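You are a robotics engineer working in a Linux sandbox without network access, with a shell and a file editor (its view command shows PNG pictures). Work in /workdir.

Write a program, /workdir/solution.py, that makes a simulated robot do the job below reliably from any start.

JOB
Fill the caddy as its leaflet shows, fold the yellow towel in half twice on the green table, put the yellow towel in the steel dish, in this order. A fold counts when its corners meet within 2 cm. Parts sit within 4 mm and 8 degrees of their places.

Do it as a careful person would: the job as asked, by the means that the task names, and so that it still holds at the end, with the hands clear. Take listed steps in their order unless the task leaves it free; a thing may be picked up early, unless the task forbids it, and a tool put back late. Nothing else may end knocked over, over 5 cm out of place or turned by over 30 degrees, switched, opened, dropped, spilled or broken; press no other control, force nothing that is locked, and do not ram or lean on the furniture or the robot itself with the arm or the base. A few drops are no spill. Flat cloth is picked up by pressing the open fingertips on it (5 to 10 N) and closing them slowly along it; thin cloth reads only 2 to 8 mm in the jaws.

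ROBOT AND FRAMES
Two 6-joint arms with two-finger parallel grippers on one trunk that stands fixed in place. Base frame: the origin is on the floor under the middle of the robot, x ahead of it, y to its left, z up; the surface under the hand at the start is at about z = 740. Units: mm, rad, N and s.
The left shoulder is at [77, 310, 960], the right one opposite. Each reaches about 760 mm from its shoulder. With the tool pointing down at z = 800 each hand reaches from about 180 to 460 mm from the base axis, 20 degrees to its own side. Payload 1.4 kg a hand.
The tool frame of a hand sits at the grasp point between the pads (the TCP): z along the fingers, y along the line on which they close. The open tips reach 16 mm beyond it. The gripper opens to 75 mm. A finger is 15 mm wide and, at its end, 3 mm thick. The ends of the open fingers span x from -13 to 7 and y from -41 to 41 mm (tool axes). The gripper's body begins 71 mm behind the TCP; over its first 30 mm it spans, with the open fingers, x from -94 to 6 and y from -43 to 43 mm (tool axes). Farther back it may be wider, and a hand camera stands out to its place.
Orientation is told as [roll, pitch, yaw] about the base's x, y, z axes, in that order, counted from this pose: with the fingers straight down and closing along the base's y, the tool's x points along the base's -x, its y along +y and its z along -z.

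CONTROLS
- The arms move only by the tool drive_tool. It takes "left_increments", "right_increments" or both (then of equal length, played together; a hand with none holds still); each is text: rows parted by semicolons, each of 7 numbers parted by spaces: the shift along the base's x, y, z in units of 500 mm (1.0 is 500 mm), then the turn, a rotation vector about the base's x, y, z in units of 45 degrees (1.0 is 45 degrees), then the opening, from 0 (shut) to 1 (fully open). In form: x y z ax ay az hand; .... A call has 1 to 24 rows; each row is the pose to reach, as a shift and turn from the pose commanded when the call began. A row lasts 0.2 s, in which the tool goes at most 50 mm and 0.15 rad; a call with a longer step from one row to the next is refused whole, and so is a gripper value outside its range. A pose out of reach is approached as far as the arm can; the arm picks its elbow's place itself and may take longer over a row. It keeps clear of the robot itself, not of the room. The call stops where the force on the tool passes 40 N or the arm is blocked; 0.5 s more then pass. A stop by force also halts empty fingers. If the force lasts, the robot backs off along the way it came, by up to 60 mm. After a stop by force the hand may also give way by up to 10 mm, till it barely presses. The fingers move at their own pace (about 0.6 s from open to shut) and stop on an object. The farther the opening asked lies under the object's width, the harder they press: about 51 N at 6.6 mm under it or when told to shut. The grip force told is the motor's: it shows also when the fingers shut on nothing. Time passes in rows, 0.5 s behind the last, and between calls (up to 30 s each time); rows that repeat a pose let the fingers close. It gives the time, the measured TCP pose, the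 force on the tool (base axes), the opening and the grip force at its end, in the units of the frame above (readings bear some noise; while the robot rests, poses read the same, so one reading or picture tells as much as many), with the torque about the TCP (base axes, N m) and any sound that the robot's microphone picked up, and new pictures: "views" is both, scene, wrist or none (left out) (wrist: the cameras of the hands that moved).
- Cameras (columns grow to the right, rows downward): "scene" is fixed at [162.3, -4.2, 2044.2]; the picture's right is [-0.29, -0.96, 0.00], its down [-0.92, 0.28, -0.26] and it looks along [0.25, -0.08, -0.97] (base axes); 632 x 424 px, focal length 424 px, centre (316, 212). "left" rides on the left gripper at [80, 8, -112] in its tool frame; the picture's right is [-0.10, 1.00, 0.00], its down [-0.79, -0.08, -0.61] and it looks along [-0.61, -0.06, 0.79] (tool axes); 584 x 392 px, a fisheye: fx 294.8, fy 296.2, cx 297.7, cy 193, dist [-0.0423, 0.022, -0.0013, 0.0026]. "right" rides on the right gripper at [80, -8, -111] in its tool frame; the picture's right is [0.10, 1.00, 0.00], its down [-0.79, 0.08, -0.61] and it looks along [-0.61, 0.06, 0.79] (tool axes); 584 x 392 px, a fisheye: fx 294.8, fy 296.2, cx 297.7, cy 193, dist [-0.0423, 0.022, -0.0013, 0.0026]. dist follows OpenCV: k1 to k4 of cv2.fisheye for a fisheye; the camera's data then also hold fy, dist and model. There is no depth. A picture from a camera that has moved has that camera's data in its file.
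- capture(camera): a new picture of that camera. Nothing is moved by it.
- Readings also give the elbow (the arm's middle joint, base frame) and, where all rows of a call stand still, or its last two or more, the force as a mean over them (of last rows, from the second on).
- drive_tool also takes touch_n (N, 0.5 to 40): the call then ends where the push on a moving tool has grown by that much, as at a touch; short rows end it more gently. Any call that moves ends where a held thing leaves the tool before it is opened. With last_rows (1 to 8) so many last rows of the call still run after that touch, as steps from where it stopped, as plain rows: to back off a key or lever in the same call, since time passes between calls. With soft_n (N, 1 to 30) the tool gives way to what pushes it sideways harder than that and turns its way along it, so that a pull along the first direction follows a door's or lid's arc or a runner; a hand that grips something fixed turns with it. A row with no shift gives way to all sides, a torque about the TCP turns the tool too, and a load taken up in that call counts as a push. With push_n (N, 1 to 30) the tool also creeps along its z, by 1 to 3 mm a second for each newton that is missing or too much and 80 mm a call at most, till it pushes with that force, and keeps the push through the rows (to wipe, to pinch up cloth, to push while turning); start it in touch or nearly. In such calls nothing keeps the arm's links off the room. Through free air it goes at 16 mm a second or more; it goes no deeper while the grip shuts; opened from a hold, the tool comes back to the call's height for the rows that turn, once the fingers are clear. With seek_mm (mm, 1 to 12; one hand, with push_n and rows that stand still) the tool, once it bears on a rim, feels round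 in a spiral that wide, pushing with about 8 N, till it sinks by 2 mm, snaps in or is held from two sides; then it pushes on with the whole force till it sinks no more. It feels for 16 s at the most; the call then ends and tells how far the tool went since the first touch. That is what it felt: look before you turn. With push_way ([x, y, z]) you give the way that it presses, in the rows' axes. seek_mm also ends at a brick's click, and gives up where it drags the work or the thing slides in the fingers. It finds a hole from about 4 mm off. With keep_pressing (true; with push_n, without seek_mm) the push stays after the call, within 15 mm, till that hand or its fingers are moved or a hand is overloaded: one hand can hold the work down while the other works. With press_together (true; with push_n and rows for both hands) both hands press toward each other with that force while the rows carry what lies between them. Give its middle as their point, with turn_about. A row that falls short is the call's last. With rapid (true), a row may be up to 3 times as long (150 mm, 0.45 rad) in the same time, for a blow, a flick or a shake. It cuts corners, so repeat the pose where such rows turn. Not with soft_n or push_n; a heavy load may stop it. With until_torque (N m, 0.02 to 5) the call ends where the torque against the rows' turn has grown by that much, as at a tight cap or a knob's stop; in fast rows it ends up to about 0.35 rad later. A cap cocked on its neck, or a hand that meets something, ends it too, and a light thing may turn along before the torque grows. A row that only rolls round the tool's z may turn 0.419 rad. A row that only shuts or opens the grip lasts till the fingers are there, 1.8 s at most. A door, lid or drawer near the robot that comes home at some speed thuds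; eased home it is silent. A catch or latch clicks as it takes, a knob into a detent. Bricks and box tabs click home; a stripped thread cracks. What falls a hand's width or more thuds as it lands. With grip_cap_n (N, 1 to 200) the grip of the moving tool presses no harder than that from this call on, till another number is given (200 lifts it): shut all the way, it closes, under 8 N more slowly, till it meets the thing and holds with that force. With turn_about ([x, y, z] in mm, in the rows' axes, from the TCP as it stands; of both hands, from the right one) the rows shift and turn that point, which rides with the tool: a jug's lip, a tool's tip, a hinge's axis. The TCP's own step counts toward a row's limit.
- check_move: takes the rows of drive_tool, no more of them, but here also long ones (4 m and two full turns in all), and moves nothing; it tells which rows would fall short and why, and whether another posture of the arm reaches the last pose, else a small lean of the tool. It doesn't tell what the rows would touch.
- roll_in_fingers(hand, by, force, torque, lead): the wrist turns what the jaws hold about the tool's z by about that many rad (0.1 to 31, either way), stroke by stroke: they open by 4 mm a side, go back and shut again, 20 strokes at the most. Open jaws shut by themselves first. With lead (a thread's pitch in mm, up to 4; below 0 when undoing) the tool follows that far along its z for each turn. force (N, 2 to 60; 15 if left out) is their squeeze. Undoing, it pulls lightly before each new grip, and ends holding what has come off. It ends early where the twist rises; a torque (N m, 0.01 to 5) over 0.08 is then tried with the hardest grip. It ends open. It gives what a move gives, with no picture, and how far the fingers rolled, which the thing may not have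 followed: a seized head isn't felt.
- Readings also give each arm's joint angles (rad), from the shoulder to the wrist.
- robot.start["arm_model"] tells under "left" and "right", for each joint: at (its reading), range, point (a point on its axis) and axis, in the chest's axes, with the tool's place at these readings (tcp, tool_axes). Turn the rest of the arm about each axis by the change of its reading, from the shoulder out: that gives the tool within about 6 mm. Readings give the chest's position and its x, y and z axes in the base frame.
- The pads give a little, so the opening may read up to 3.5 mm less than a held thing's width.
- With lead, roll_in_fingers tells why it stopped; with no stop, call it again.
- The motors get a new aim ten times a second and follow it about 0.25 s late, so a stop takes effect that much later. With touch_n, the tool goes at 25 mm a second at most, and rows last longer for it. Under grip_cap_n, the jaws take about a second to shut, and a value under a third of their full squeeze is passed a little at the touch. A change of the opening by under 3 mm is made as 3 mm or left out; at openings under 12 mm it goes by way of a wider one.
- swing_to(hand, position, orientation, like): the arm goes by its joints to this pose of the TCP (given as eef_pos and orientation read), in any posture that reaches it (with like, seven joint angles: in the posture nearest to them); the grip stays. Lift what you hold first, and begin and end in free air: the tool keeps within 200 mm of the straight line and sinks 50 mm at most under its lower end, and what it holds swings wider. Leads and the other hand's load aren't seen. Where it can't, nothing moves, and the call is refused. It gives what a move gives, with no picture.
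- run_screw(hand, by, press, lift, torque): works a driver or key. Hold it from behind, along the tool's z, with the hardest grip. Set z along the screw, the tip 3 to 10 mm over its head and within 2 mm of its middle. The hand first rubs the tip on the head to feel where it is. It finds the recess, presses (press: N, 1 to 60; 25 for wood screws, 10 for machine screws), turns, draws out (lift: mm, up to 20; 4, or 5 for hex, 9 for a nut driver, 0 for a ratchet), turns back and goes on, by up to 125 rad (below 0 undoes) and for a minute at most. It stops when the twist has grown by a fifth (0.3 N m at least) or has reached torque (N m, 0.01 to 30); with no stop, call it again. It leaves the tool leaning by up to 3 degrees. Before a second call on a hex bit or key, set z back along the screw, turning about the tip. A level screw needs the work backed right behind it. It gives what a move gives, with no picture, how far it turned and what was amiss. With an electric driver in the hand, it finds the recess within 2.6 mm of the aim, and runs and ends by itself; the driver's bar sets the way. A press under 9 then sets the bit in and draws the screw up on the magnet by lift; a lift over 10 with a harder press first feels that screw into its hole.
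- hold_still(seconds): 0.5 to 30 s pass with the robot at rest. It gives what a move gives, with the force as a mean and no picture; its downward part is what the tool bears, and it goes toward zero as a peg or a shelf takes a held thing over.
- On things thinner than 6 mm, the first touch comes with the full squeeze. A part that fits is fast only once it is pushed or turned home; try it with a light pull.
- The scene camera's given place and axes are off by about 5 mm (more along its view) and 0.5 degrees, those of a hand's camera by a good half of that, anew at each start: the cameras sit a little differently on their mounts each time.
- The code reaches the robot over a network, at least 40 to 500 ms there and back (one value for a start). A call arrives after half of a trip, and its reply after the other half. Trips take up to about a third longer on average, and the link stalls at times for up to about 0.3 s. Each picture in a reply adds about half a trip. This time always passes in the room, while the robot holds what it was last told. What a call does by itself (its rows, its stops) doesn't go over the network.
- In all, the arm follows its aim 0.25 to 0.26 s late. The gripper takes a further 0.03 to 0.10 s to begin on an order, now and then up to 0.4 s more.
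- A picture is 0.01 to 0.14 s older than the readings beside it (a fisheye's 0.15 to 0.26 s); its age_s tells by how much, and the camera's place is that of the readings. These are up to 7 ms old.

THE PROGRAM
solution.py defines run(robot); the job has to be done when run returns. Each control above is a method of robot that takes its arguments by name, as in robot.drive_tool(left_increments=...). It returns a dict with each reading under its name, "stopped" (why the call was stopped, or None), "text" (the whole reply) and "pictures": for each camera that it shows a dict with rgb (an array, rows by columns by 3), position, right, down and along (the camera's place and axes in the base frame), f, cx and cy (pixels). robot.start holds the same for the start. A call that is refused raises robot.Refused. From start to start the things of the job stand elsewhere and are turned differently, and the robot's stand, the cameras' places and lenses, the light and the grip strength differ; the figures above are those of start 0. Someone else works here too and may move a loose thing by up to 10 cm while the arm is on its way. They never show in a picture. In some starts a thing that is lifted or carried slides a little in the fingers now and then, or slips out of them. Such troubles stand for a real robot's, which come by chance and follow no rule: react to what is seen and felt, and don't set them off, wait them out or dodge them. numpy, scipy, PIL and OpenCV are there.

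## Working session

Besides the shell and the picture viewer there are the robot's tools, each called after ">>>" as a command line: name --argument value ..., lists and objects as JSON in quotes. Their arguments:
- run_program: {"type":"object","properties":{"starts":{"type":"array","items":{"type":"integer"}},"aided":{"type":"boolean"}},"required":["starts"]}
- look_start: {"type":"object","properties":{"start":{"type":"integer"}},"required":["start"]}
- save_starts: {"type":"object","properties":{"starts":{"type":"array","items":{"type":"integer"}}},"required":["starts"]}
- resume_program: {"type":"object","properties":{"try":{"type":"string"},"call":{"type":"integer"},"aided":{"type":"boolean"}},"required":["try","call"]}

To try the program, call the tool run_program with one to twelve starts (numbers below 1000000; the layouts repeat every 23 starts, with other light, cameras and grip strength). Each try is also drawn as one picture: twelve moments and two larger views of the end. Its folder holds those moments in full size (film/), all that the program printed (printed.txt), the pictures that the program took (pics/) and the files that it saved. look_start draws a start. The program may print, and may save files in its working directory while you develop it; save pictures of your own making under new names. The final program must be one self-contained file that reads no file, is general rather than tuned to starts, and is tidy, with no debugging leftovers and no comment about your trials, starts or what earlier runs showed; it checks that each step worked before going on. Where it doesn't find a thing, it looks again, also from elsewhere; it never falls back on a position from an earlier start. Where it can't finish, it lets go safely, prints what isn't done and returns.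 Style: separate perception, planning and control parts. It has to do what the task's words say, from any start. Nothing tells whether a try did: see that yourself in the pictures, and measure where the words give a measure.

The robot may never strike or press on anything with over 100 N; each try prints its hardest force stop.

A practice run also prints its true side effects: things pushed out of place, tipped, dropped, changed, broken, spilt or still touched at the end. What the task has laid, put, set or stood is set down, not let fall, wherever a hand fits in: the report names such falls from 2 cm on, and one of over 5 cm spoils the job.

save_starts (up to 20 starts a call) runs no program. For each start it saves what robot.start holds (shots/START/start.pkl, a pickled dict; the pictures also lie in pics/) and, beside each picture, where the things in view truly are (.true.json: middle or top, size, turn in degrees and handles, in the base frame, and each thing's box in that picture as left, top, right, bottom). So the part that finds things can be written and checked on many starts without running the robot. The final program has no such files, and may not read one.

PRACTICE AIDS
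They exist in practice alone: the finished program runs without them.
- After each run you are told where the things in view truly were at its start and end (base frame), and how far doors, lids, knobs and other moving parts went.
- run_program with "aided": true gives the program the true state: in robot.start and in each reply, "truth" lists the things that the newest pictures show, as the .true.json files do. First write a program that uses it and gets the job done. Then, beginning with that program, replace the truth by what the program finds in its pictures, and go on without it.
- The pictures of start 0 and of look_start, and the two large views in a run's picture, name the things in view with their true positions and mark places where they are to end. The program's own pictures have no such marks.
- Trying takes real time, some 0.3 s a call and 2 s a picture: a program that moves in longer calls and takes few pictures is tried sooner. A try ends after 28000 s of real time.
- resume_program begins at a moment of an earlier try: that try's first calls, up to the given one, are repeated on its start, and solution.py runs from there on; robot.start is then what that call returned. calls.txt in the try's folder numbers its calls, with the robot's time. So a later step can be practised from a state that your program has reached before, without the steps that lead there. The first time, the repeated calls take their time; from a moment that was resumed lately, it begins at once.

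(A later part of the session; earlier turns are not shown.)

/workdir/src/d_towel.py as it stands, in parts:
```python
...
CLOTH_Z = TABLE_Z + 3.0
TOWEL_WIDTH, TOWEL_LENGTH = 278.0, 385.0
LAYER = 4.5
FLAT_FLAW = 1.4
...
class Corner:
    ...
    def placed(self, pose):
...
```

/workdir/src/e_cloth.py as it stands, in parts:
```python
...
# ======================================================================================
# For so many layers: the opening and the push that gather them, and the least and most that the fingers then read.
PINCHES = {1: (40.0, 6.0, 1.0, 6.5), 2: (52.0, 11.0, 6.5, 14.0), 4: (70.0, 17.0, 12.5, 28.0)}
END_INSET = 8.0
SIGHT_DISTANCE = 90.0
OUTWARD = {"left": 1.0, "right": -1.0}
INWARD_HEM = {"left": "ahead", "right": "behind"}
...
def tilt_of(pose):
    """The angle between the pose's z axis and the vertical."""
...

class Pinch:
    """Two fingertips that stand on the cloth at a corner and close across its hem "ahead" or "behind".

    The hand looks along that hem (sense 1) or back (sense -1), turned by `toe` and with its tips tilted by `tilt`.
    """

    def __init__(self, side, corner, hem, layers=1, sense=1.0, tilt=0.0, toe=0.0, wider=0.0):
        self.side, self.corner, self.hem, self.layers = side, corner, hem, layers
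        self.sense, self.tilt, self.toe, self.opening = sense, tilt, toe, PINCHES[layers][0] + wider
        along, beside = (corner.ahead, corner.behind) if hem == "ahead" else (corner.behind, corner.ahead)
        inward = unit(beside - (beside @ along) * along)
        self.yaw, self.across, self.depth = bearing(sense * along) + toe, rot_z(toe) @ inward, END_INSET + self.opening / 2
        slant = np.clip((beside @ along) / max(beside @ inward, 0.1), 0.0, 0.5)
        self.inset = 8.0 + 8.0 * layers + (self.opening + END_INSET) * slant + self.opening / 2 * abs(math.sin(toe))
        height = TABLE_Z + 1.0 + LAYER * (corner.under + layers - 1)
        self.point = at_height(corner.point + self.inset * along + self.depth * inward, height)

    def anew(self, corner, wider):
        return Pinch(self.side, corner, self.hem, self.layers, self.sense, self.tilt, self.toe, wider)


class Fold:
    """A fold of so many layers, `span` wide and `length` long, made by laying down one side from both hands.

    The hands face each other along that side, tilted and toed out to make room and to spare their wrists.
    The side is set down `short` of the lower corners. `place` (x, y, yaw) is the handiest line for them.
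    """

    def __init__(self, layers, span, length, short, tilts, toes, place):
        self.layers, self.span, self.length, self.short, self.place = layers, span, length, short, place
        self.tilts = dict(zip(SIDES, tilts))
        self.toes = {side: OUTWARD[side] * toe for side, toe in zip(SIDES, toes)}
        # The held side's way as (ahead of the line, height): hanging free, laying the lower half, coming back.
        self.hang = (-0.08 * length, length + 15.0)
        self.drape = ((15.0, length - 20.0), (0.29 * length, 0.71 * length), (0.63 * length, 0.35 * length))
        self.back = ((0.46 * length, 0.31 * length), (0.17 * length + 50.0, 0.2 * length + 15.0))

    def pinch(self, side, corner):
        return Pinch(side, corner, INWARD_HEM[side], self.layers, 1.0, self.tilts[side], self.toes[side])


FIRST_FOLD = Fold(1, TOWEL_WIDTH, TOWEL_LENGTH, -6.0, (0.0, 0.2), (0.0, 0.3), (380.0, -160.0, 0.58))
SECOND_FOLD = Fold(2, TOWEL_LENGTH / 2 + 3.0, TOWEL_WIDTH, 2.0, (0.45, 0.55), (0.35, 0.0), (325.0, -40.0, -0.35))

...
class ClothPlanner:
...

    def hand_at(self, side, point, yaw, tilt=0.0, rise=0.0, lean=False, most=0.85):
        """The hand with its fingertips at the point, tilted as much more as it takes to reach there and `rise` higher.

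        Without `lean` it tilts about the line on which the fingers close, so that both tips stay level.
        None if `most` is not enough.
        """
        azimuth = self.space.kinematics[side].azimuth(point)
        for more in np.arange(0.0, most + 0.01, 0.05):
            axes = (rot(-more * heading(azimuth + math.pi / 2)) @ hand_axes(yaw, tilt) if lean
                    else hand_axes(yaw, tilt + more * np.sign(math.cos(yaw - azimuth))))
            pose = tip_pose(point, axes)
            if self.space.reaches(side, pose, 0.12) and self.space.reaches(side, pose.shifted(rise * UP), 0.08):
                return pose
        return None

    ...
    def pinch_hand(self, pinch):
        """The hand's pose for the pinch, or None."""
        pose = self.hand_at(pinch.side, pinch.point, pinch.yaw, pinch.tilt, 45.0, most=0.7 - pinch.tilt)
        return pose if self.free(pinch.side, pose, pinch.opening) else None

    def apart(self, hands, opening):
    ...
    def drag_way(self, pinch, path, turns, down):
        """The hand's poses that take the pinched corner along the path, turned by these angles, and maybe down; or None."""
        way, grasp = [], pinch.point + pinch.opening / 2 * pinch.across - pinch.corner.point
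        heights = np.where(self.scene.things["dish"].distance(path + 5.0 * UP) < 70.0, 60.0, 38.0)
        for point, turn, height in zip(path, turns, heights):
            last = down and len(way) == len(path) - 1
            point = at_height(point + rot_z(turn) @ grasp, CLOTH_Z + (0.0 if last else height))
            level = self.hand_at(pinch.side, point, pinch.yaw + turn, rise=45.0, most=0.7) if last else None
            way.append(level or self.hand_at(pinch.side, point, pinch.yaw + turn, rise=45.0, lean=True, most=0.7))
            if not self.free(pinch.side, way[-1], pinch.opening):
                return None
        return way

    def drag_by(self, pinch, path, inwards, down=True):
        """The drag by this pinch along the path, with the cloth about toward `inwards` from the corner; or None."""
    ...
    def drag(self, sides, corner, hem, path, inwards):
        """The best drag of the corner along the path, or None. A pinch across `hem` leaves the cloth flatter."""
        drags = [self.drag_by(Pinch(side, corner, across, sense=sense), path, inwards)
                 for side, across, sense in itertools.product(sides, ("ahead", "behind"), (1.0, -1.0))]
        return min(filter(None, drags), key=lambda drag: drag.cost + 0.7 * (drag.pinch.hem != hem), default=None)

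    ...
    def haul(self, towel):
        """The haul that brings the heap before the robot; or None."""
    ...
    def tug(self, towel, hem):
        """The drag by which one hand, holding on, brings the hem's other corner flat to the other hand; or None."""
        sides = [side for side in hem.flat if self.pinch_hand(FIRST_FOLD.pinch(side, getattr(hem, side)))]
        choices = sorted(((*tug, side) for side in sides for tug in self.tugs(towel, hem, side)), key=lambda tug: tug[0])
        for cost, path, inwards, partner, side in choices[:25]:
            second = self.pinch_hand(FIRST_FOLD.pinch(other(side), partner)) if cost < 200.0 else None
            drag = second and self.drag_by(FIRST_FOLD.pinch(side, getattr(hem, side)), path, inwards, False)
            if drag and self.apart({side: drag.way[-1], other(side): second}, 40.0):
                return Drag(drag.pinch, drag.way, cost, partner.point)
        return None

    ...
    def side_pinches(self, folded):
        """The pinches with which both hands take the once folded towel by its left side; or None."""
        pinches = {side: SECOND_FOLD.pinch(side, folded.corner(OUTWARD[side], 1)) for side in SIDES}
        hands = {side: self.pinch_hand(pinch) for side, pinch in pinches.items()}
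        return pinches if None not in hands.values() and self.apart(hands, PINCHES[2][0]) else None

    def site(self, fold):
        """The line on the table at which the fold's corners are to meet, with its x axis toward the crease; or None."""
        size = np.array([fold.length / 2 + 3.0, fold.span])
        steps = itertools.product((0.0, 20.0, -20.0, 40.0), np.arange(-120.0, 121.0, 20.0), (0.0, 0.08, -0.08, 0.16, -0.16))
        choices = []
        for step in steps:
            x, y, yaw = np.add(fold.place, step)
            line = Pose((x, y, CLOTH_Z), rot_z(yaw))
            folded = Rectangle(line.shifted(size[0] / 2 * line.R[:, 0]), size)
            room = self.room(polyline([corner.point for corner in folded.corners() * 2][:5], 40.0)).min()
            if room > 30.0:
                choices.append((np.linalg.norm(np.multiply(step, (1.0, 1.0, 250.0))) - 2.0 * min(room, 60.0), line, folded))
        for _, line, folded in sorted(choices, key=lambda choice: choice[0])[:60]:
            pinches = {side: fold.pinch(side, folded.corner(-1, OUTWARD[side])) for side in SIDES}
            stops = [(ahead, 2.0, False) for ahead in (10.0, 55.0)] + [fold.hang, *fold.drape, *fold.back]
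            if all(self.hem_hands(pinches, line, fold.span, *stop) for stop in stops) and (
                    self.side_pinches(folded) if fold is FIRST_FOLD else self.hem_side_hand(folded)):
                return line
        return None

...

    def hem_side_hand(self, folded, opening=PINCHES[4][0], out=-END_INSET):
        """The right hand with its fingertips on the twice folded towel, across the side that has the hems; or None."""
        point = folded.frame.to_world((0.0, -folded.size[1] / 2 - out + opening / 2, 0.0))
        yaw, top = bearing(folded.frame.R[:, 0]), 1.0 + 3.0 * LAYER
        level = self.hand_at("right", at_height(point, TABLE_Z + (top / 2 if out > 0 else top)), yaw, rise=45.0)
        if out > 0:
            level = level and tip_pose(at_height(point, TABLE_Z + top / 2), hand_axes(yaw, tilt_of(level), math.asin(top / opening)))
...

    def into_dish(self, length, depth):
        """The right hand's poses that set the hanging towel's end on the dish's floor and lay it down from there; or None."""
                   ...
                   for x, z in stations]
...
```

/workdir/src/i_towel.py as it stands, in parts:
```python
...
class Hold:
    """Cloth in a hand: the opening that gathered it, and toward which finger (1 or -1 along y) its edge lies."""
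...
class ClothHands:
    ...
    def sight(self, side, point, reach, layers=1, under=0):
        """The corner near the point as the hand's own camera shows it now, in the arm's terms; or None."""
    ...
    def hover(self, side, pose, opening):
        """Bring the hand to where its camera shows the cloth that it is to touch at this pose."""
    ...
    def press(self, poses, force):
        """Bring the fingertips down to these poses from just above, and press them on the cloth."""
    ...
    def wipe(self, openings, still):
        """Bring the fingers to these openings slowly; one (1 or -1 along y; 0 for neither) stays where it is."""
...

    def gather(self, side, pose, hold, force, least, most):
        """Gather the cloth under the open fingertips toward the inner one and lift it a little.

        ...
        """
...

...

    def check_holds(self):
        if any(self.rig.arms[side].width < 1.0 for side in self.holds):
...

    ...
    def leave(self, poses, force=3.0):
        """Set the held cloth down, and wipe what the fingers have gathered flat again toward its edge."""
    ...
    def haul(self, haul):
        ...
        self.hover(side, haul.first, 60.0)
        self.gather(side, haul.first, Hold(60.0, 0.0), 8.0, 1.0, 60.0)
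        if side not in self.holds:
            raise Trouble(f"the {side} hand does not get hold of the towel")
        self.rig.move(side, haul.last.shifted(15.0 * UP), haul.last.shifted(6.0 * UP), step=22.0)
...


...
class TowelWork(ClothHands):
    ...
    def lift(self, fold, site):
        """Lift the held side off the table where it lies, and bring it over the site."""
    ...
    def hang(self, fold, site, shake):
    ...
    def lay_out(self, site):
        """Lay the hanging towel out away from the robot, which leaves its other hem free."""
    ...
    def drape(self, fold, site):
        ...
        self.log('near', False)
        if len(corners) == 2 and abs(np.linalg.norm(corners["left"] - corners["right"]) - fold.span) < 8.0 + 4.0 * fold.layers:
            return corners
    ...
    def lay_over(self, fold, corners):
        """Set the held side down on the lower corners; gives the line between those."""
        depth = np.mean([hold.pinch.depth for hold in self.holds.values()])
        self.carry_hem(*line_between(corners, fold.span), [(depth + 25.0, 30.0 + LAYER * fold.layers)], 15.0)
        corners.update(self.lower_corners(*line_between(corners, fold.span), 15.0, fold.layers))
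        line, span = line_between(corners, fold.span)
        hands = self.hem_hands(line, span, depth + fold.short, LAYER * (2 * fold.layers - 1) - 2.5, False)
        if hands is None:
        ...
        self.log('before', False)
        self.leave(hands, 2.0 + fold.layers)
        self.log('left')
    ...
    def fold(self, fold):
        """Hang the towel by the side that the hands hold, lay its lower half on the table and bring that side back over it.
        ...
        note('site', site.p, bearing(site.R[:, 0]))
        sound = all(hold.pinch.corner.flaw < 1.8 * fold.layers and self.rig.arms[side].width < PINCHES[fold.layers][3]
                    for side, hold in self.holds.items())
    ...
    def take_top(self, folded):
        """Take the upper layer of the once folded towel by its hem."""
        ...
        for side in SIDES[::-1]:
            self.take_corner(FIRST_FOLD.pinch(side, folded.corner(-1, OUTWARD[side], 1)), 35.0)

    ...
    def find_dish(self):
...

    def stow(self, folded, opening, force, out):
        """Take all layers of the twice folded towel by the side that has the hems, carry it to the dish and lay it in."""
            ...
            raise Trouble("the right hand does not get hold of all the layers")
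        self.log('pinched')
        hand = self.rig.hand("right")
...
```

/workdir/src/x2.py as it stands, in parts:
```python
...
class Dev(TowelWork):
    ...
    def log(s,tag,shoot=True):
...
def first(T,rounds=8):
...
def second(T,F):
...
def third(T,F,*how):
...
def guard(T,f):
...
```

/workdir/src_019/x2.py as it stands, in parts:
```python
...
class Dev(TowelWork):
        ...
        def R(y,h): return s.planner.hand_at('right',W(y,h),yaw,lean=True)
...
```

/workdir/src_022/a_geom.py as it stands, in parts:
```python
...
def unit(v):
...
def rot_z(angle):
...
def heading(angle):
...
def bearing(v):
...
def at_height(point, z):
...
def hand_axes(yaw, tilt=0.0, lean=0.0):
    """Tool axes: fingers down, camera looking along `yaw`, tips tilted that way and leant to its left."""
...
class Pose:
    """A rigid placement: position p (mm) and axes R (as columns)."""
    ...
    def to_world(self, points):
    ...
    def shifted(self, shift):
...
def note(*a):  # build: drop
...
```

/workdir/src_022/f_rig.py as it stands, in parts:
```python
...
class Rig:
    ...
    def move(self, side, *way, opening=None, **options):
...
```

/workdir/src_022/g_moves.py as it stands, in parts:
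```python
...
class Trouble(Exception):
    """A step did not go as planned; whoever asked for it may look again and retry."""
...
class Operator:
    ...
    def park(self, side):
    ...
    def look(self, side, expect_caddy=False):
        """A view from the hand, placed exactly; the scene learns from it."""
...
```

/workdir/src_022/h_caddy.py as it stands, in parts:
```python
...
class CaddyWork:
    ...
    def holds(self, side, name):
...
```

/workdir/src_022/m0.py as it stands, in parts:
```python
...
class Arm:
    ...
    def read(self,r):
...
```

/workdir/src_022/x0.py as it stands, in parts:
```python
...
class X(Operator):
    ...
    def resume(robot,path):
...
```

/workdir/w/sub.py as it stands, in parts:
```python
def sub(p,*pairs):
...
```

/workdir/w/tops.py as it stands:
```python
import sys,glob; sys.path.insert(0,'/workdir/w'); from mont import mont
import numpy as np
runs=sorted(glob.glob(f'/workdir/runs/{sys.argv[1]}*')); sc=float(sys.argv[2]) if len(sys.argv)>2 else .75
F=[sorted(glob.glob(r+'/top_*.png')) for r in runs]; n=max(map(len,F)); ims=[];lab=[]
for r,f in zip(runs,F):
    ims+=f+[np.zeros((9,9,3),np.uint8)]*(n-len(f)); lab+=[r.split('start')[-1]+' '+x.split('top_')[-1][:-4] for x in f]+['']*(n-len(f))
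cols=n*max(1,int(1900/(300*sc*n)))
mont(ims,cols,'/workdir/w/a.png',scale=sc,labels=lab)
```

View /workdir/w/a.png

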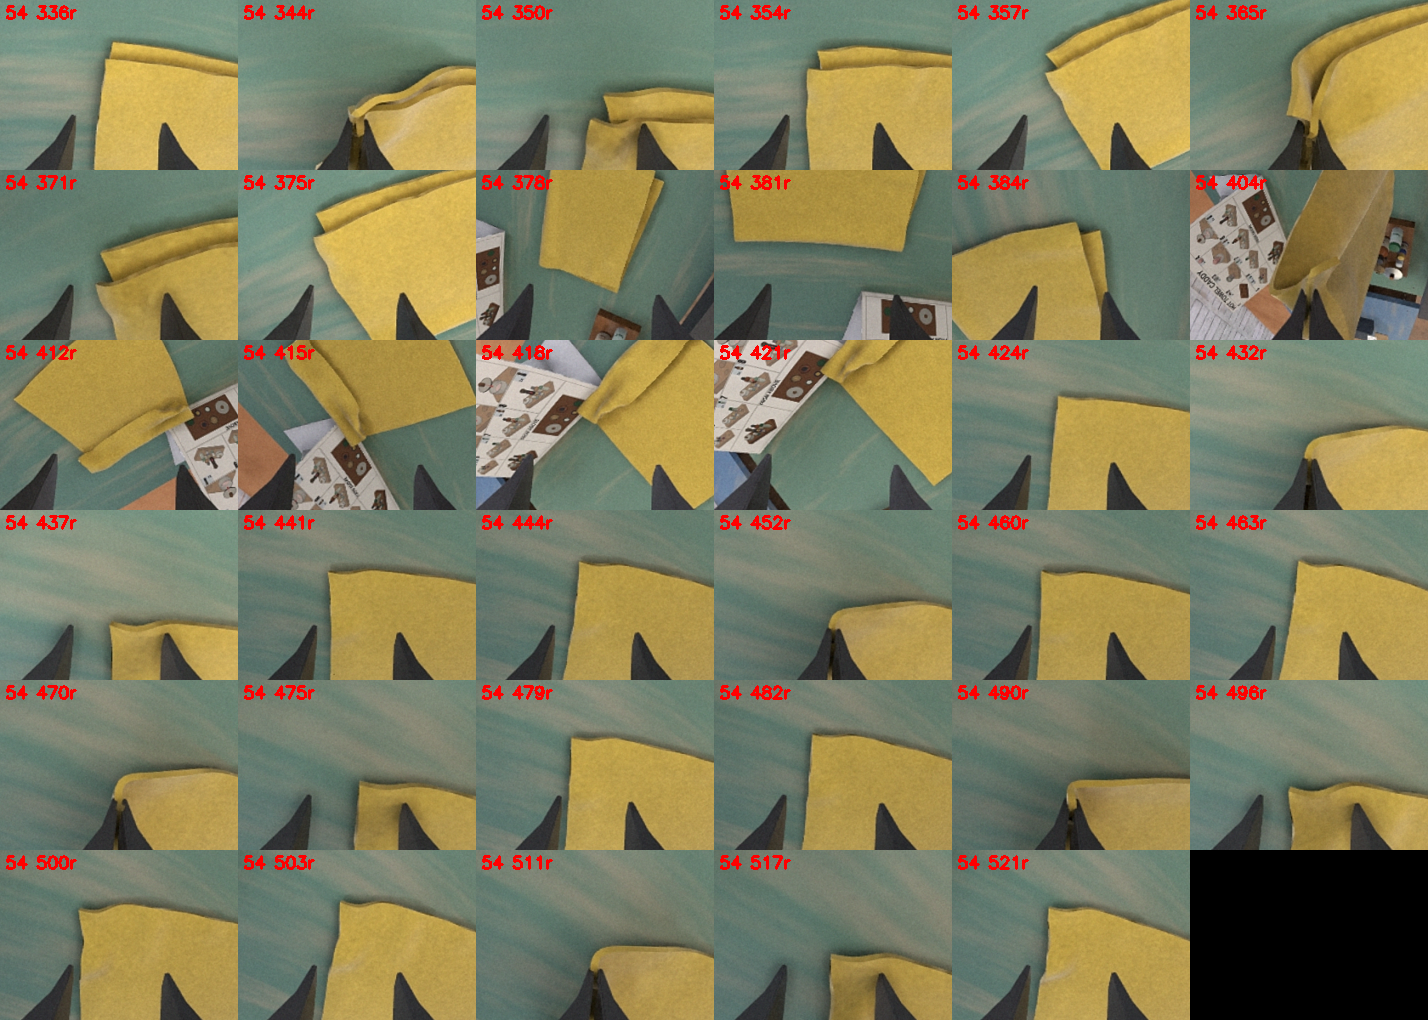

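```bash
cd /workdir; cp -r src src_031; PYTHONPATH=w python - <<'E'
from sub import sub
import re
s=open('/workdir/src/e_cloth.py').read()
a=s.index('# For so many layers'); b=s.index('SIGHT_DISTANCE =')
s=s[:a]+'''# The length of cloth that stands in the shut fingers, and falls outward when they open.
STUB = 23.0
'''+s[b:]
a=s.index('class Pinch:'); b=s.index('class Fold:')
s=s[:a]+'''class Grasp:
    """A way to pinch so many layers: the fingers' opening and push, and how far the outer tip stands beyond the edge.

    If it does, it stands on the table and turns the edge up; else both tips gather a ridge.
    """

    def __init__(self, layers, opening, out, force):
        self.layers, self.opening, self.out, self.force = layers, opening, out, force
        inner = LAYER * layers * 0.55
        self.height, self.cant = (inner / 2, math.asin(inner / opening)) if out > 0.0 else (1.0 + LAYER * (layers - 1), 0.0)
        self.least = 2.6 * layers - 1.4


# By layers, in the order in which they are tried.
BY_EDGE = {1: [Grasp(1, 48.0, 10.0, 8.0), Grasp(1, 52.0, 12.0, 10.0)],
           2: [Grasp(2, 52.0, 10.0, 11.0), Grasp(2, 58.0, 12.0, 13.0), Grasp(2, 64.0, 10.0, 15.0)],
           4: [Grasp(4, 70.0, 9.0, 14.0), Grasp(4, 75.0, 9.0, 17.0)]}
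FROM_TOP = [Grasp(1, 40.0, -8.0, 6.0), Grasp(1, 48.0, -8.0, 7.0), Grasp(1, 56.0, -8.0, 8.0)]


class Pinch:
    """Two fingertips that close across a corner's hem "ahead" or "behind", by the first of these grasps.

    The hand looks along that hem (sense 1) or back (sense -1), turned by `toe` and with its tips tilted by `tilt`.
    """

    def __init__(self, side, corner, hem, grasps, sense=1.0, tilt=0.0, toe=0.0):
        self.side, self.corner, self.hem, self.grasps, self.grasp = side, corner, hem, grasps, grasps[0]
        self.sense, self.tilt, self.toe, self.opening = sense, tilt, toe, grasps[0].opening
        along, beside = (corner.ahead, corner.behind) if hem == "ahead" else (corner.behind, corner.ahead)
        inward, depth = unit(beside - (beside @ along) * along), self.opening - self.grasp.out
        self.yaw, self.across = bearing(sense * along) + toe, rot_z(toe) @ inward
        self.cant = self.grasp.cant * np.sign(np.cross(heading(self.yaw), inward)[2])
        slant = np.clip((beside @ along) / max(beside @ inward, 0.1), 0.0, 0.5)
        self.inset = 8.0 + 8.0 * self.grasp.layers + depth * slant + self.opening / 2 * abs(math.sin(toe))
        self.point = at_height(corner.point + self.inset * along + (depth - self.opening / 2) * inward,
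                               TABLE_Z + self.grasp.height + LAYER * corner.under)

    def anew(self, corner, grasps):
        return Pinch(self.side, corner, self.hem, grasps, self.sense, self.tilt, self.toe)


'''+s[b:]
open('/workdir/src/e_cloth.py','w').write(s)
sub('e_cloth.py','''        return Pinch(side, corner, INWARD_HEM[side], self.layers, 1.0, self.tilts[side], self.toes[side])''',
'''        grasps = BY_EDGE[self.layers] + FROM_TOP[:2] * (self.layers == 1)
        return Pinch(side, corner, INWARD_HEM[side], grasps, 1.0, self.tilts[side], self.toes[side])''',
'TOWEL_LENGTH, -6.0,','TOWEL_LENGTH, 0.0,','TOWEL_WIDTH, 2.0, (0.45','TOWEL_WIDTH, 7.0, (0.45',
'lean=False, most=0.85):','lean=False, most=0.85, cant=0.0):',
'else hand_axes(yaw, tilt + more * np.sign(math.cos(yaw - azimuth))))','else hand_axes(yaw, tilt + more * np.sign(math.cos(yaw - azimuth)), cant))',
'45.0, most=0.7 - pinch.tilt)','45.0, most=0.7 - pinch.tilt, cant=pinch.cant)',
'''        drags = [self.drag_by(Pinch(side, corner, across, sense=sense), path, inwards)''',
'''        grasps = BY_EDGE[1][:1] * (corner.flaw < FLAT_FLAW) + FROM_TOP
        drags = [self.drag_by(Pinch(side, corner, across, grasps, sense), path, inwards)''',
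'self.apart(hands, PINCHES[2][0])','self.apart(hands, pinches["left"].opening)',
'''pinch.point + pinch.opening / 2 * pinch.across - pinch.corner.point''','''pinch.point + 10.0 * pinch.across - pinch.corner.point''',
'second}, 40.0)','second}, 48.0)')
s=open('/workdir/src/e_cloth.py').read()
a=s.index('    def hem_side_hand'); b=s.index('    def into_dish')
s=s[:a]+'''    def hem_side_pinch(self, folded):
        """The right hand's pinch on the twice folded towel, in the middle of the side that has the hems; or None."""
        corner = folded.corner(-1, -1)
        pinch = Pinch("right", corner.placed(Pose((folded.size[0] / 2 - 40.0) * corner.ahead, np.eye(3))), "ahead", BY_EDGE[4])
        return pinch if self.pinch_hand(pinch) else None

'''+s[b:]
s=s.replace('self.hem_side_hand(folded)','self.hem_side_pinch(folded)')
open('/workdir/src/e_cloth.py','w').write(s)
sub('d_towel.py','LAYER = 4.5','LAYER = 6.0')

s=open('/workdir/src/i_towel.py').read()
a=s.index('    def gather('); b=s.index('    def check_holds')
s=s[:a]+'''    def gather(self, side, pose, hold, force, least):
        """Shut the open fingertips on the cloth, toward the inner one, and lift it a little; tells whether they hold enough."""
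        self.press({side: pose}, force)
        shift = self.wipe({side: 0.0}, {side: -0.9 * hold.edge})[side]
        self.rig.move(side, pose.shifted(0.6 * shift + 18.0 * UP), step=12.0)
        self.holds[side] = hold
        note('pinch', side, hold.opening, force, 'tilt', tilt_of(pose) * 57, 'width', self.rig.arms[side].width)
        if self.rig.arms[side].width < least:
            self.leave({side: pose.shifted(0.6 * shift)})
        return side in self.holds

    def take_corner(self, pinch, reach=35.0):
        """Pinch the corner, by one grasp after the other until the fingers hold all of its layers."""
        side, grasps = pinch.side, pinch.grasps
        for k, grasp in enumerate(grasps):
            pose = self.planner.pinch_hand(pinch.anew(pinch.corner, grasps[k:]))
            if pose is not None:
                self.hover(side, pose, grasp.opening)
                seen = self.sight(side, pinch.corner.point, reach, grasp.layers, pinch.corner.under)
                note('sight', side, seen and (seen.point - pinch.corner.point, round(seen.flaw, 1)))
                if seen is None or seen.inward @ pinch.corner.inward < 0.8:
                    raise Trouble("the towel's corner is not where it was")
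                pinch = pinch.anew(seen, grasps[k:])
                pose = self.planner.pinch_hand(pinch)
            if pose is None:
                raise Trouble(f"the {side} hand cannot reach the towel's corner")
            if self.gather(side, pose, Hold(grasp.opening, -np.sign(pose.R[:, 1] @ pinch.across), pinch), grasp.force, grasp.least):
                return
        raise Trouble(f"the {side} hand does not get hold of the towel")

'''+s[b:]
a=s.index('    def stow(')
s=s[:a]+'''    def stow(self, folded):
        """Take all layers of the twice folded towel by the side that has the hems, carry it to the dish and lay it in."""
        self.find_dish()
        pinch, way = self.planner.hem_side_pinch(folded), self.planner.into_dish(folded.size[1], STUB + 10.0)
        if pinch is None or way is None:
            raise Trouble("the right hand cannot bring the towel to the dish")
        pose = self.planner.pinch_hand(pinch)
        self.hover("right", pose, pinch.opening)
        pose = self.operator.look("right").slack @ pose
        if not self.gather("right", pose, Hold(pinch.opening, -1.0), pinch.grasp.force, pinch.grasp.least):
            raise Trouble("the right hand does not get hold of all the layers")
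'''+s[s.index("        self.log('pinched')"):]
open('/workdir/src/i_towel.py','w').write(s)
sub('i_towel.py','''        self.gather(side, haul.first, Hold(60.0, 0.0), 8.0, 1.0, 60.0)
        if side not in self.holds:
''','''        if not self.gather(side, haul.first, Hold(60.0, 0.0), 8.0, 1.0):
''','''        depth = np.mean([hold.pinch.depth for hold in self.holds.values()])
''','','(depth + 25.0, 30.0','(STUB + 25.0, 30.0',
'depth + fold.short, LAYER * (2 * fold.layers - 1) - 2.5, False)','STUB + fold.short, 2 * LAYER * fold.layers - 4.0, False)',
'self.leave(hands, 2.0 + fold.layers)','self.leave(hands, 1.0 + fold.layers)',
'self.rig.arms[side].width < PINCHES[fold.layers][3]','self.rig.arms[side].width < 6.5 * fold.layers',
'''self.take_corner(FIRST_FOLD.pinch(side, folded.corner(-1, OUTWARD[side], 1)), 35.0)''',
'''corner = folded.corner(-1, OUTWARD[side], 1)
            self.take_corner(FIRST_FOLD.pinch(side, corner).anew(corner, [Grasp(1, 38.0, -8.0, 3.0), *FROM_TOP]), 50.0)''',
'< 8.0 + 4.0 * fold.layers','< 12.0 * fold.layers')
E
cat > solution.py <<'E'
import sys; sys.path.insert(0,'/workdir/src')
from x2 import *
def run(robot):
    op,F,_=resume(robot,'/workdir/runs/022_start54/state_f1b.pkl'); T=Dev(op)
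    T.take_top(F); site=Pose((310,-90,CLOTH_Z),rot_z(.1)); T.lift(FIRST_FOLD,site); T.hang(FIRST_FOLD,site,False); T.lay_out(site); T.scene.things['towel'].middle=site.to_world((170,0,0))
    guard(T,lambda:third(T,second(T,first(T,4))))
E
cd /tmp/rp; python /workdir/w/fake.py 2>&1 | cut -c1-170 | tail -7
```

```text
44 21 caddy [286. 270.] dish [ 385. -536.] front [350. -50.] (array([ 380., -160.]), 0.58) (array([325., -40.]), -0.35) 0.0 0s
43 20 caddy [273. 270.] dish [ 389. -528.] front [350. -50.] (array([ 380., -160.]), 0.58) (array([325., -40.]), -0.35) 0.0 0s
41 18 caddy [354. 282.] dish [ 401. -431.] front [350. -50.] (array([ 380., -140.]), 0.58) (array([325., -40.]), -0.35) 0.0 0s
40 17 caddy [379. 211.] dish [ 392. -638.] front [350. -99.] (array([ 380., -180.]), 0.58) (array([345., -80.]), -0.43) 0.0 0s
39 16 caddy [345. 297.] dish [ 432. -443.] front [356. -50.] (array([ 380., -160.]), 0.58) (array([345., -40.]), -0.35) 0.0 0s
36 13 caddy [291. 270.] dish [ 350. -531.] front [350. -50.] (array([ 380., -160.]), 0.58) (array([325., -40.]), -0.35) 0.0 0s
35 12 caddy [308. 223.] dish [ 418. -626.] front [350. -87.] (array([ 380., -160.]), 0.58) (array([325., -40.]), -0.35) 0.0 0s
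```

>>> resume_program --try "022_start54" --call 333 --aided true

```text
start 54: the program ran to its end; ended at 821 s after 136 calls; force stops 0; side effects: none; picture: runs/032_start54/film.png
truly, at the start (base frame, mm): wooden caddy middle [250.0, 231.0, 752.0], turned -95.0 degrees; lather bowl middle [384.0, 204.0, 761.0], turned -94.0 degrees; lather brush middle [252.0, 383.0, 785.0], turned -72.0 degrees; wax stick middle [560.0, 437.0, 768.0], turned -12.0 degrees; aftershave flask middle [431.0, 91.0, 785.0], turned -108.0 degrees; talc shaker middle [447.0, 218.0, 777.0], turned -97.0 degrees; beard oil middle [537.0, 152.0, 772.0], turned -37.0 degrees; soap cake middle [513.0, 29.0, 753.0], turned 155.0 degrees; bowl lid middle [487.0, 307.0, 753.0], turned 87.0 degrees; yellow towel middle [402.0, -67.0, 758.0], its own corners [[403.0, 20.0, 743.0], [307.0, -121.0, 749.0], [417.0, -231.0, 743.0], [489.0, -41.0, 743.0]], 35% lying open; green table top [510.0, -100.0, 740.0], turned -90.0 degrees; steel dish top [345.0, -485.0, 744.0], turned -90.0 degrees; caddy leaflet middle [725.0, 228.0, 873.0], turned -95.0 degrees; steel dish middle [345.0, -485.0, 755.0], turned -90.0 degrees
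truly, at the end (base frame, mm): wooden caddy middle [280.0, 257.0, 752.0], turned -90.0 degrees; lather bowl middle [267.0, 324.0, 768.0], turned -72.0 degrees; lather brush middle [301.0, 261.0, 792.0], turned -166.0 degrees; wax stick middle [251.0, 262.0, 775.0], turned -70.0 degrees; aftershave flask middle [299.0, 214.0, 792.0], turned -115.0 degrees; talc shaker middle [265.0, 170.0, 784.0], turned -118.0 degrees; beard oil middle [247.0, 217.0, 779.0], turned -90.0 degrees; bowl lid middle [268.0, 323.0, 796.0], turned 91.0 degrees; yellow towel middle [483.0, -264.0, 746.0], its own corners [[372.0, -56.0, 743.0], [636.0, -202.0, 752.0], [520.0, -449.0, 759.0], [266.0, -313.0, 743.0]], 83% lying open; green table top [510.0, -100.0, 740.0], turned -90.0 degrees; steel dish top [345.0, -485.0, 744.0], turned -90.0 degrees; steel dish middle [345.0, -485.0, 755.0], turned -90.0 degrees; label feeder middle [391.0, 880.0, 777.0], turned -90.0 degrees
TROUBLE no fold 469 pairs [372,-56,743][248,-172,9] [266,-313,743][239,-161,16]
```

```bash
cd /workdir; cat runs/032_start54/dbg.txt | cut -c1-250 | sed 's/array//g'; cd /tmp/rp; python /workdir/w/tops.py 032_start54 1.3
```

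```text
336 sight right (([10.7,  7.7,  0.3]), 0.0)
342 pinch right 38.0 3.0 tilt 11.4 width 3.7
345 sight left (([  3.3, -16.1,  -0.1]), 0.0)
350 pinch left 38.0 3.0 tilt 0.0 width 7.0
357 hang pairs [267,42,1109][-11,-12,24] [206,-3,911][57,-227,219]  tips [ 291. -204. 1143.] [ 267.   20. 1144.]
375 hems [[595, 100], [591, 75], [614, -184], [385, 8]] []
375 drag right behind 1.0 [377.8   4.6 743. ] 0.59 [ 279.5 -182.3  762. ] 0.14 None
378 sight right (([0.2, 0.3, 0.1]), 0.4)
384 pinch right 48.0 8.0 tilt 3.92 width 3.8
403 hems [[281, 65], [581, 55], [553, -212], [253, -188]] [(([274.5,  62.1]), ([ 248.3, -196. ]), np.float64(3.6), ['left'])]
403 drag right ahead -1.0 [274.5  62.1 743. ] 0.43 [420.8 103.6 763.1] 0.44 None
406 sight right (([ 0.9, -0. ,  0.3]), 0.5)
412 pinch right 48.0 8.0 tilt 3.92 width 5.4
432 hems [[409, 121], [587, 55], [539, -205], [334, -11]] []
432 drag right behind 1.0 [325.6 -13.3 743. ] 0.76 [ 243.3 -199.4  762. ] 0.44 None
435 sight right (([3.6, 1.2, 0. ]), 0.5)
441 pinch right 48.0 8.0 tilt 3.92 width 3.8
453 hems [[244, 60], [550, 40], [523, -229], [221, -208]] [(([237.7,  62.6]), ([ 212.8, -212.2]), 2.2, ['right'])]
453 drag right ahead 1.0 [ 551.3 -243.9  743. ] 1.3 [ 526.1 -440.   762. ] 0.54 None
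456 sight right (([0. , 9. , 0.3]), 1.7)
462 pinch right 48.0 8.0 tilt 4.85 width 7.4
469 TROUBLE no fold
```

View /workdir/w/a.png

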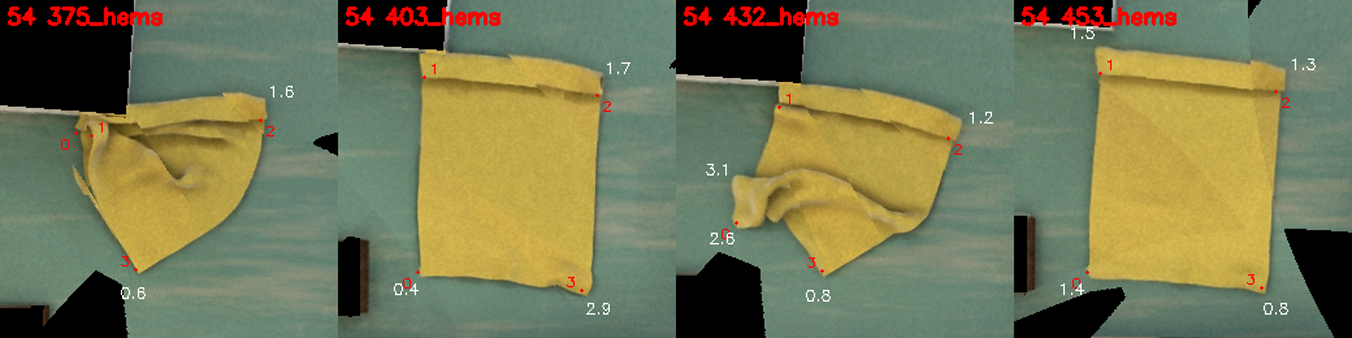

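```bash
cd /workdir; cat > solution.py <<'E'
import sys; sys.path.insert(0,'/workdir/src')
from x2 import *
def run(robot):
    op,F,_=resume(robot,'/workdir/runs/022_start54/state_f1b.pkl'); T=Dev(op); op.park('left')
    c=F.corner(-1,-1,1); T.take_corner(FIRST_FOLD.pinch('right',c).anew(c,[Grasp(1,38.,-8.,3.),*FROM_TOP]),50.)
    c=F.corner(-1,1,1); T.take_corner(FIRST_FOLD.pinch('left',c).anew(c,[Grasp(1,36.,-10.,1.),Grasp(1,36.,-10.,2.),*FROM_TOP]),50.)
    site=T.planner.site(FIRST_FOLD); T.lift(FIRST_FOLD,site); T.hang(FIRST_FOLD,site,False); T.lay_out(site); T.scene.things['towel'].middle=site.to_world((170,0,0))
    guard(T,lambda:third(T,second(T,first(T,3))))
E
```

```text
(no output)
```

>>> resume_program --try "022_start54" --call 333 --aided true

```text
start 54: the program ran to its end; ended at 905 s after 196 calls; force stops 0; side effects: none; picture: runs/033_start54/film.png
truly, at the start (base frame, mm): wooden caddy middle [250.0, 231.0, 752.0], turned -95.0 degrees; lather bowl middle [384.0, 204.0, 761.0], turned -94.0 degrees; lather brush middle [252.0, 383.0, 785.0], turned -72.0 degrees; wax stick middle [560.0, 437.0, 768.0], turned -12.0 degrees; aftershave flask middle [431.0, 91.0, 785.0], turned -108.0 degrees; talc shaker middle [447.0, 218.0, 777.0], turned -97.0 degrees; beard oil middle [537.0, 152.0, 772.0], turned -37.0 degrees; soap cake middle [513.0, 29.0, 753.0], turned 155.0 degrees; bowl lid middle [487.0, 307.0, 753.0], turned 87.0 degrees; yellow towel middle [402.0, -67.0, 758.0], its own corners [[403.0, 20.0, 743.0], [307.0, -121.0, 749.0], [417.0, -231.0, 743.0], [489.0, -41.0, 743.0]], 35% lying open; green table top [510.0, -100.0, 740.0], turned -90.0 degrees; steel dish top [345.0, -485.0, 744.0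], turned -90.0 degrees; caddy leaflet middle [725.0, 228.0, 873.0], turned -95.0 degrees; steel dish middle [345.0, -485.0, 755.0], turned -90.0 degrees
truly, at the end (base frame, mm): wooden caddy middle [280.0, 257.0, 752.0], turned -90.0 degrees; lather bowl middle [267.0, 324.0, 768.0], turned -72.0 degrees; lather brush middle [301.0, 261.0, 792.0], turned -166.0 degrees; wax stick middle [251.0, 262.0, 775.0], turned -70.0 degrees; aftershave flask middle [299.0, 214.0, 792.0], turned -115.0 degrees; talc shaker middle [265.0, 170.0, 784.0], turned -118.0 degrees; beard oil middle [247.0, 217.0, 779.0], turned -90.0 degrees; bowl lid middle [268.0, 323.0, 796.0], turned 91.0 degrees; yellow towel middle [472.0, -114.0, 749.0], its own corners [[332.0, -48.0, 743.0], [333.0, -55.0, 766.0], [501.0, -250.0, 758.0], [520.0, -245.0, 743.0]], 45% lying open; green table top [510.0, -100.0, 740.0], turned -90.0 degrees; steel dish top [345.0, -485.0, 744.0], turned -90.0 degrees
f1 529 pairs [332,-48,743][-3,-6,23] [520,-245,743][-19,6,15]
TROUBLE the hands cannot take the folded towel's side 529 pairs [332,-48,743][-3,-6,23] [520,-245,743][-18,7,15]
```

```bash
cd /workdir; cat runs/033_start54/dbg.txt | cut -c1-250 | sed 's/array//g'; cd /tmp/rp; python /workdir/w/tops.py 033_start54 1.3; cp /workdir/w/a.png /tmp/rp/t1.png; python /workdir/w/pics.py 033_start54 470 529 4 0.58 lr; python -c "
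import cv2,numpy as np
a=cv2.imread('/tmp/rp/t1.png');b=cv2.imread('/workdir/w/a.png');w=max(a.shape[1],b.shape[1]);p=lambda m:np.pad(m,((0,0),(0,w-m.shape[1]),(0,0)));cv2.imwrite('/workdir/w/a.png',np.vstack([p(a),p(b)]))"
```

```text
336 sight right (([10.6,  7.9,  0.3]), 0.0)
340 pinch right 38.0 3.0 tilt 11.4 width 3.8
343 sight left (([  3.2, -16.2,  -0.1]), 0.0)
348 pinch left 36.0 1.0 tilt 0.0 width 1.9
355 hang pairs [270,-66,782][0,-7,342] [415,-296,789][3,-2,344]  tips [ 415. -272. 1137.] [ 290.  -76. 1146.]
372 hems [[324, -30], [577, 119], [731, -92], [487, -254]] [(([315.1, -33.9]), ([ 479.9, -261. ]), 1.1, ['left', 'right'])]
372 drag left ahead 1.0 [315.1 -33.9 743. ] 0.46 [340.9  38.5 800. ] 27.69 [ 404.2 -203.7  743. ]
376 sight left (([ 1.5, -0.1, -0.3]), 0.3)
382 pinch left 48.0 8.0 tilt 3.92 width 3.8
386 partner [[343, 54], [577, 122], [694, -113], [410, -200]] [ 404.2 -203.7  743. ] (([ 401.4, -203.7,  743. ]), 0.6)
389 sight right (([-0.1,  0.9,  0.2]), 0.5)
395 pinch right 48.0 8.0 tilt 12.05 width 2.9
395 site [ 380. -160.  743.] 0.58
402 hang pairs [252,-76,797][40,-12,339] [418,-237,760][-20,-36,391]  tips [ 291.  -77. 1143.] [ 415. -265. 1139.]
406 apex pairs [323,-17,762][213,-19,115] [420,-232,743][242,-46,146]  tips [515.  69. 878.] [ 642. -122.  881.]
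410 lower left (([310.8, -11. , 742.9]), 4.6, ([ 8.9, -4.6, -0. ]))
411 lower right None
414 lower left (([313.8,  -8.4, 743. ]), 4.3, ([ 8.6, -5.1, -0. ]))
415 lower right None
415 near pairs [323,-17,762][17,-17,34] [420,-232,743][52,-46,65]  tips [348. -37. 793.] [ 478. -229.  797.]
420 hang pairs [272,-97,799][33,13,341] [423,-221,759][-40,-48,388]  tips [ 292.  -79. 1147.] [ 410. -269. 1136.]
424 apex pairs [343,-30,775][201,4,105] [422,-224,743][237,-51,142]  tips [511.  69. 880.] [ 642. -121.  877.]
428 lower left (([323.5, -10.8, 742.9]), 3.8, ([ 6.5, -7.6, -0. ]))
429 lower right None
432 lower left None
433 lower right None
433 near pairs [343,-31,775][10,6,22] [422,-224,743][46,-53,64]  tips [348. -36. 795.] [ 477. -230.  796.]
438 hang pairs [276,-102,801][32,20,342] [429,-225,766][-41,-42,388]  tips [ 292.  -79. 1149.] [ 412. -268. 1143.]
456 hems [[542, 98], [312, 11], [444, -218], [741, -72]] [(([300.6,  11.8]), ([ 424.5, -239.6]), 2.0, ['left', 'right'])]
456 drag right behind 1.0 [ 424.5 -239.6  743. ] 1.29 [ 468.3 -281.5  800. ] 71.2 [306.4 -94.1 743. ]
459 sight right (([-3.9, 11.7,  0.2]), 1.2)
465 pinch right 48.0 8.0 tilt 12.05 width 6.2
470 partner [[501, 33], [300, -118], [475, -294], [736, -92]] [306.4 -94.1 743. ] (([ 289.8, -122.5,  743. ]), 0.8)
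473 sight left (([3. , 0.6, 0.1]), 0.5)
479 pinch left 48.0 8.0 tilt 9.4 width 3.4
479 site [ 380. -160.  743.] 0.58
486 hang pairs [287,-53,798][0,-12,367] [435,-272,794][-14,0,340]  tips [ 415. -265. 1137.] [ 293.  -80. 1146.]
490 apex pairs [347,-26,743][196,-6,162] [525,-229,743][155,12,127]  tips [ 641. -119.  877.] [514.  70. 881.]
494 lower left (([324.1, -40.9, 742.9]), 2.1, ([ 6.9, -7.2, -0. ]))
495 lower right (([ 486.2, -248.3,  743.3]), 0.9, ([8.3, 5.6, 0. ]))
495 near pairs [347,-26,743][46,-14,83] [525,-229,743][-6,10,51]  tips [ 509. -208.  797.] [384. -16. 801.]
500 hang pairs [285,-58,799][-2,-9,370] [456,-274,798][-34,12,337]  tips [ 411. -268. 1139.] [ 288.  -82. 1150.]
504 apex pairs [352,-28,743][192,-4,161] [525,-240,743][160,20,128]  tips [ 641. -120.  877.] [514.  69. 880.]
508 lower left (([329. , -43. , 742.8]), 1.4, ([ 6.9, -7.3, -0. ]))
509 lower right (([ 489.1, -266.4,  743.2]), 1.0, ([6.8, 7.3, 0. ]))
509 near pairs [352,-28,743][42,-11,83] [525,-240,743][-1,17,52]  tips [ 509. -209.  797.] [384. -18. 801.]
512 lower left (([329.2, -42.8, 743. ]), 1.6, ([ 6.5, -7.6, -0. ]))
513 lower right (([ 488.6, -265.8,  743. ]), 1.2, ([7.3, 6.8, 0. ]))
513 before pairs [352,-28,743][33,-19,63] [525,-240,743][3,10,39]  tips [ 515. -214.  784.] [380. -29. 781.]
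522 left pairs [332,-48,743][-3,-6,23] [520,-245,743][-19,6,15]  tips
529 rect pairs [332,-48,743][-3,-6,23] [520,-245,743][-19,6,15] [ 473.6 -114.   743. ] 0.64 [176.9 285.5] 8
529 saved f1
529 TROUBLE the hands cannot take the folded towel's side
20
```

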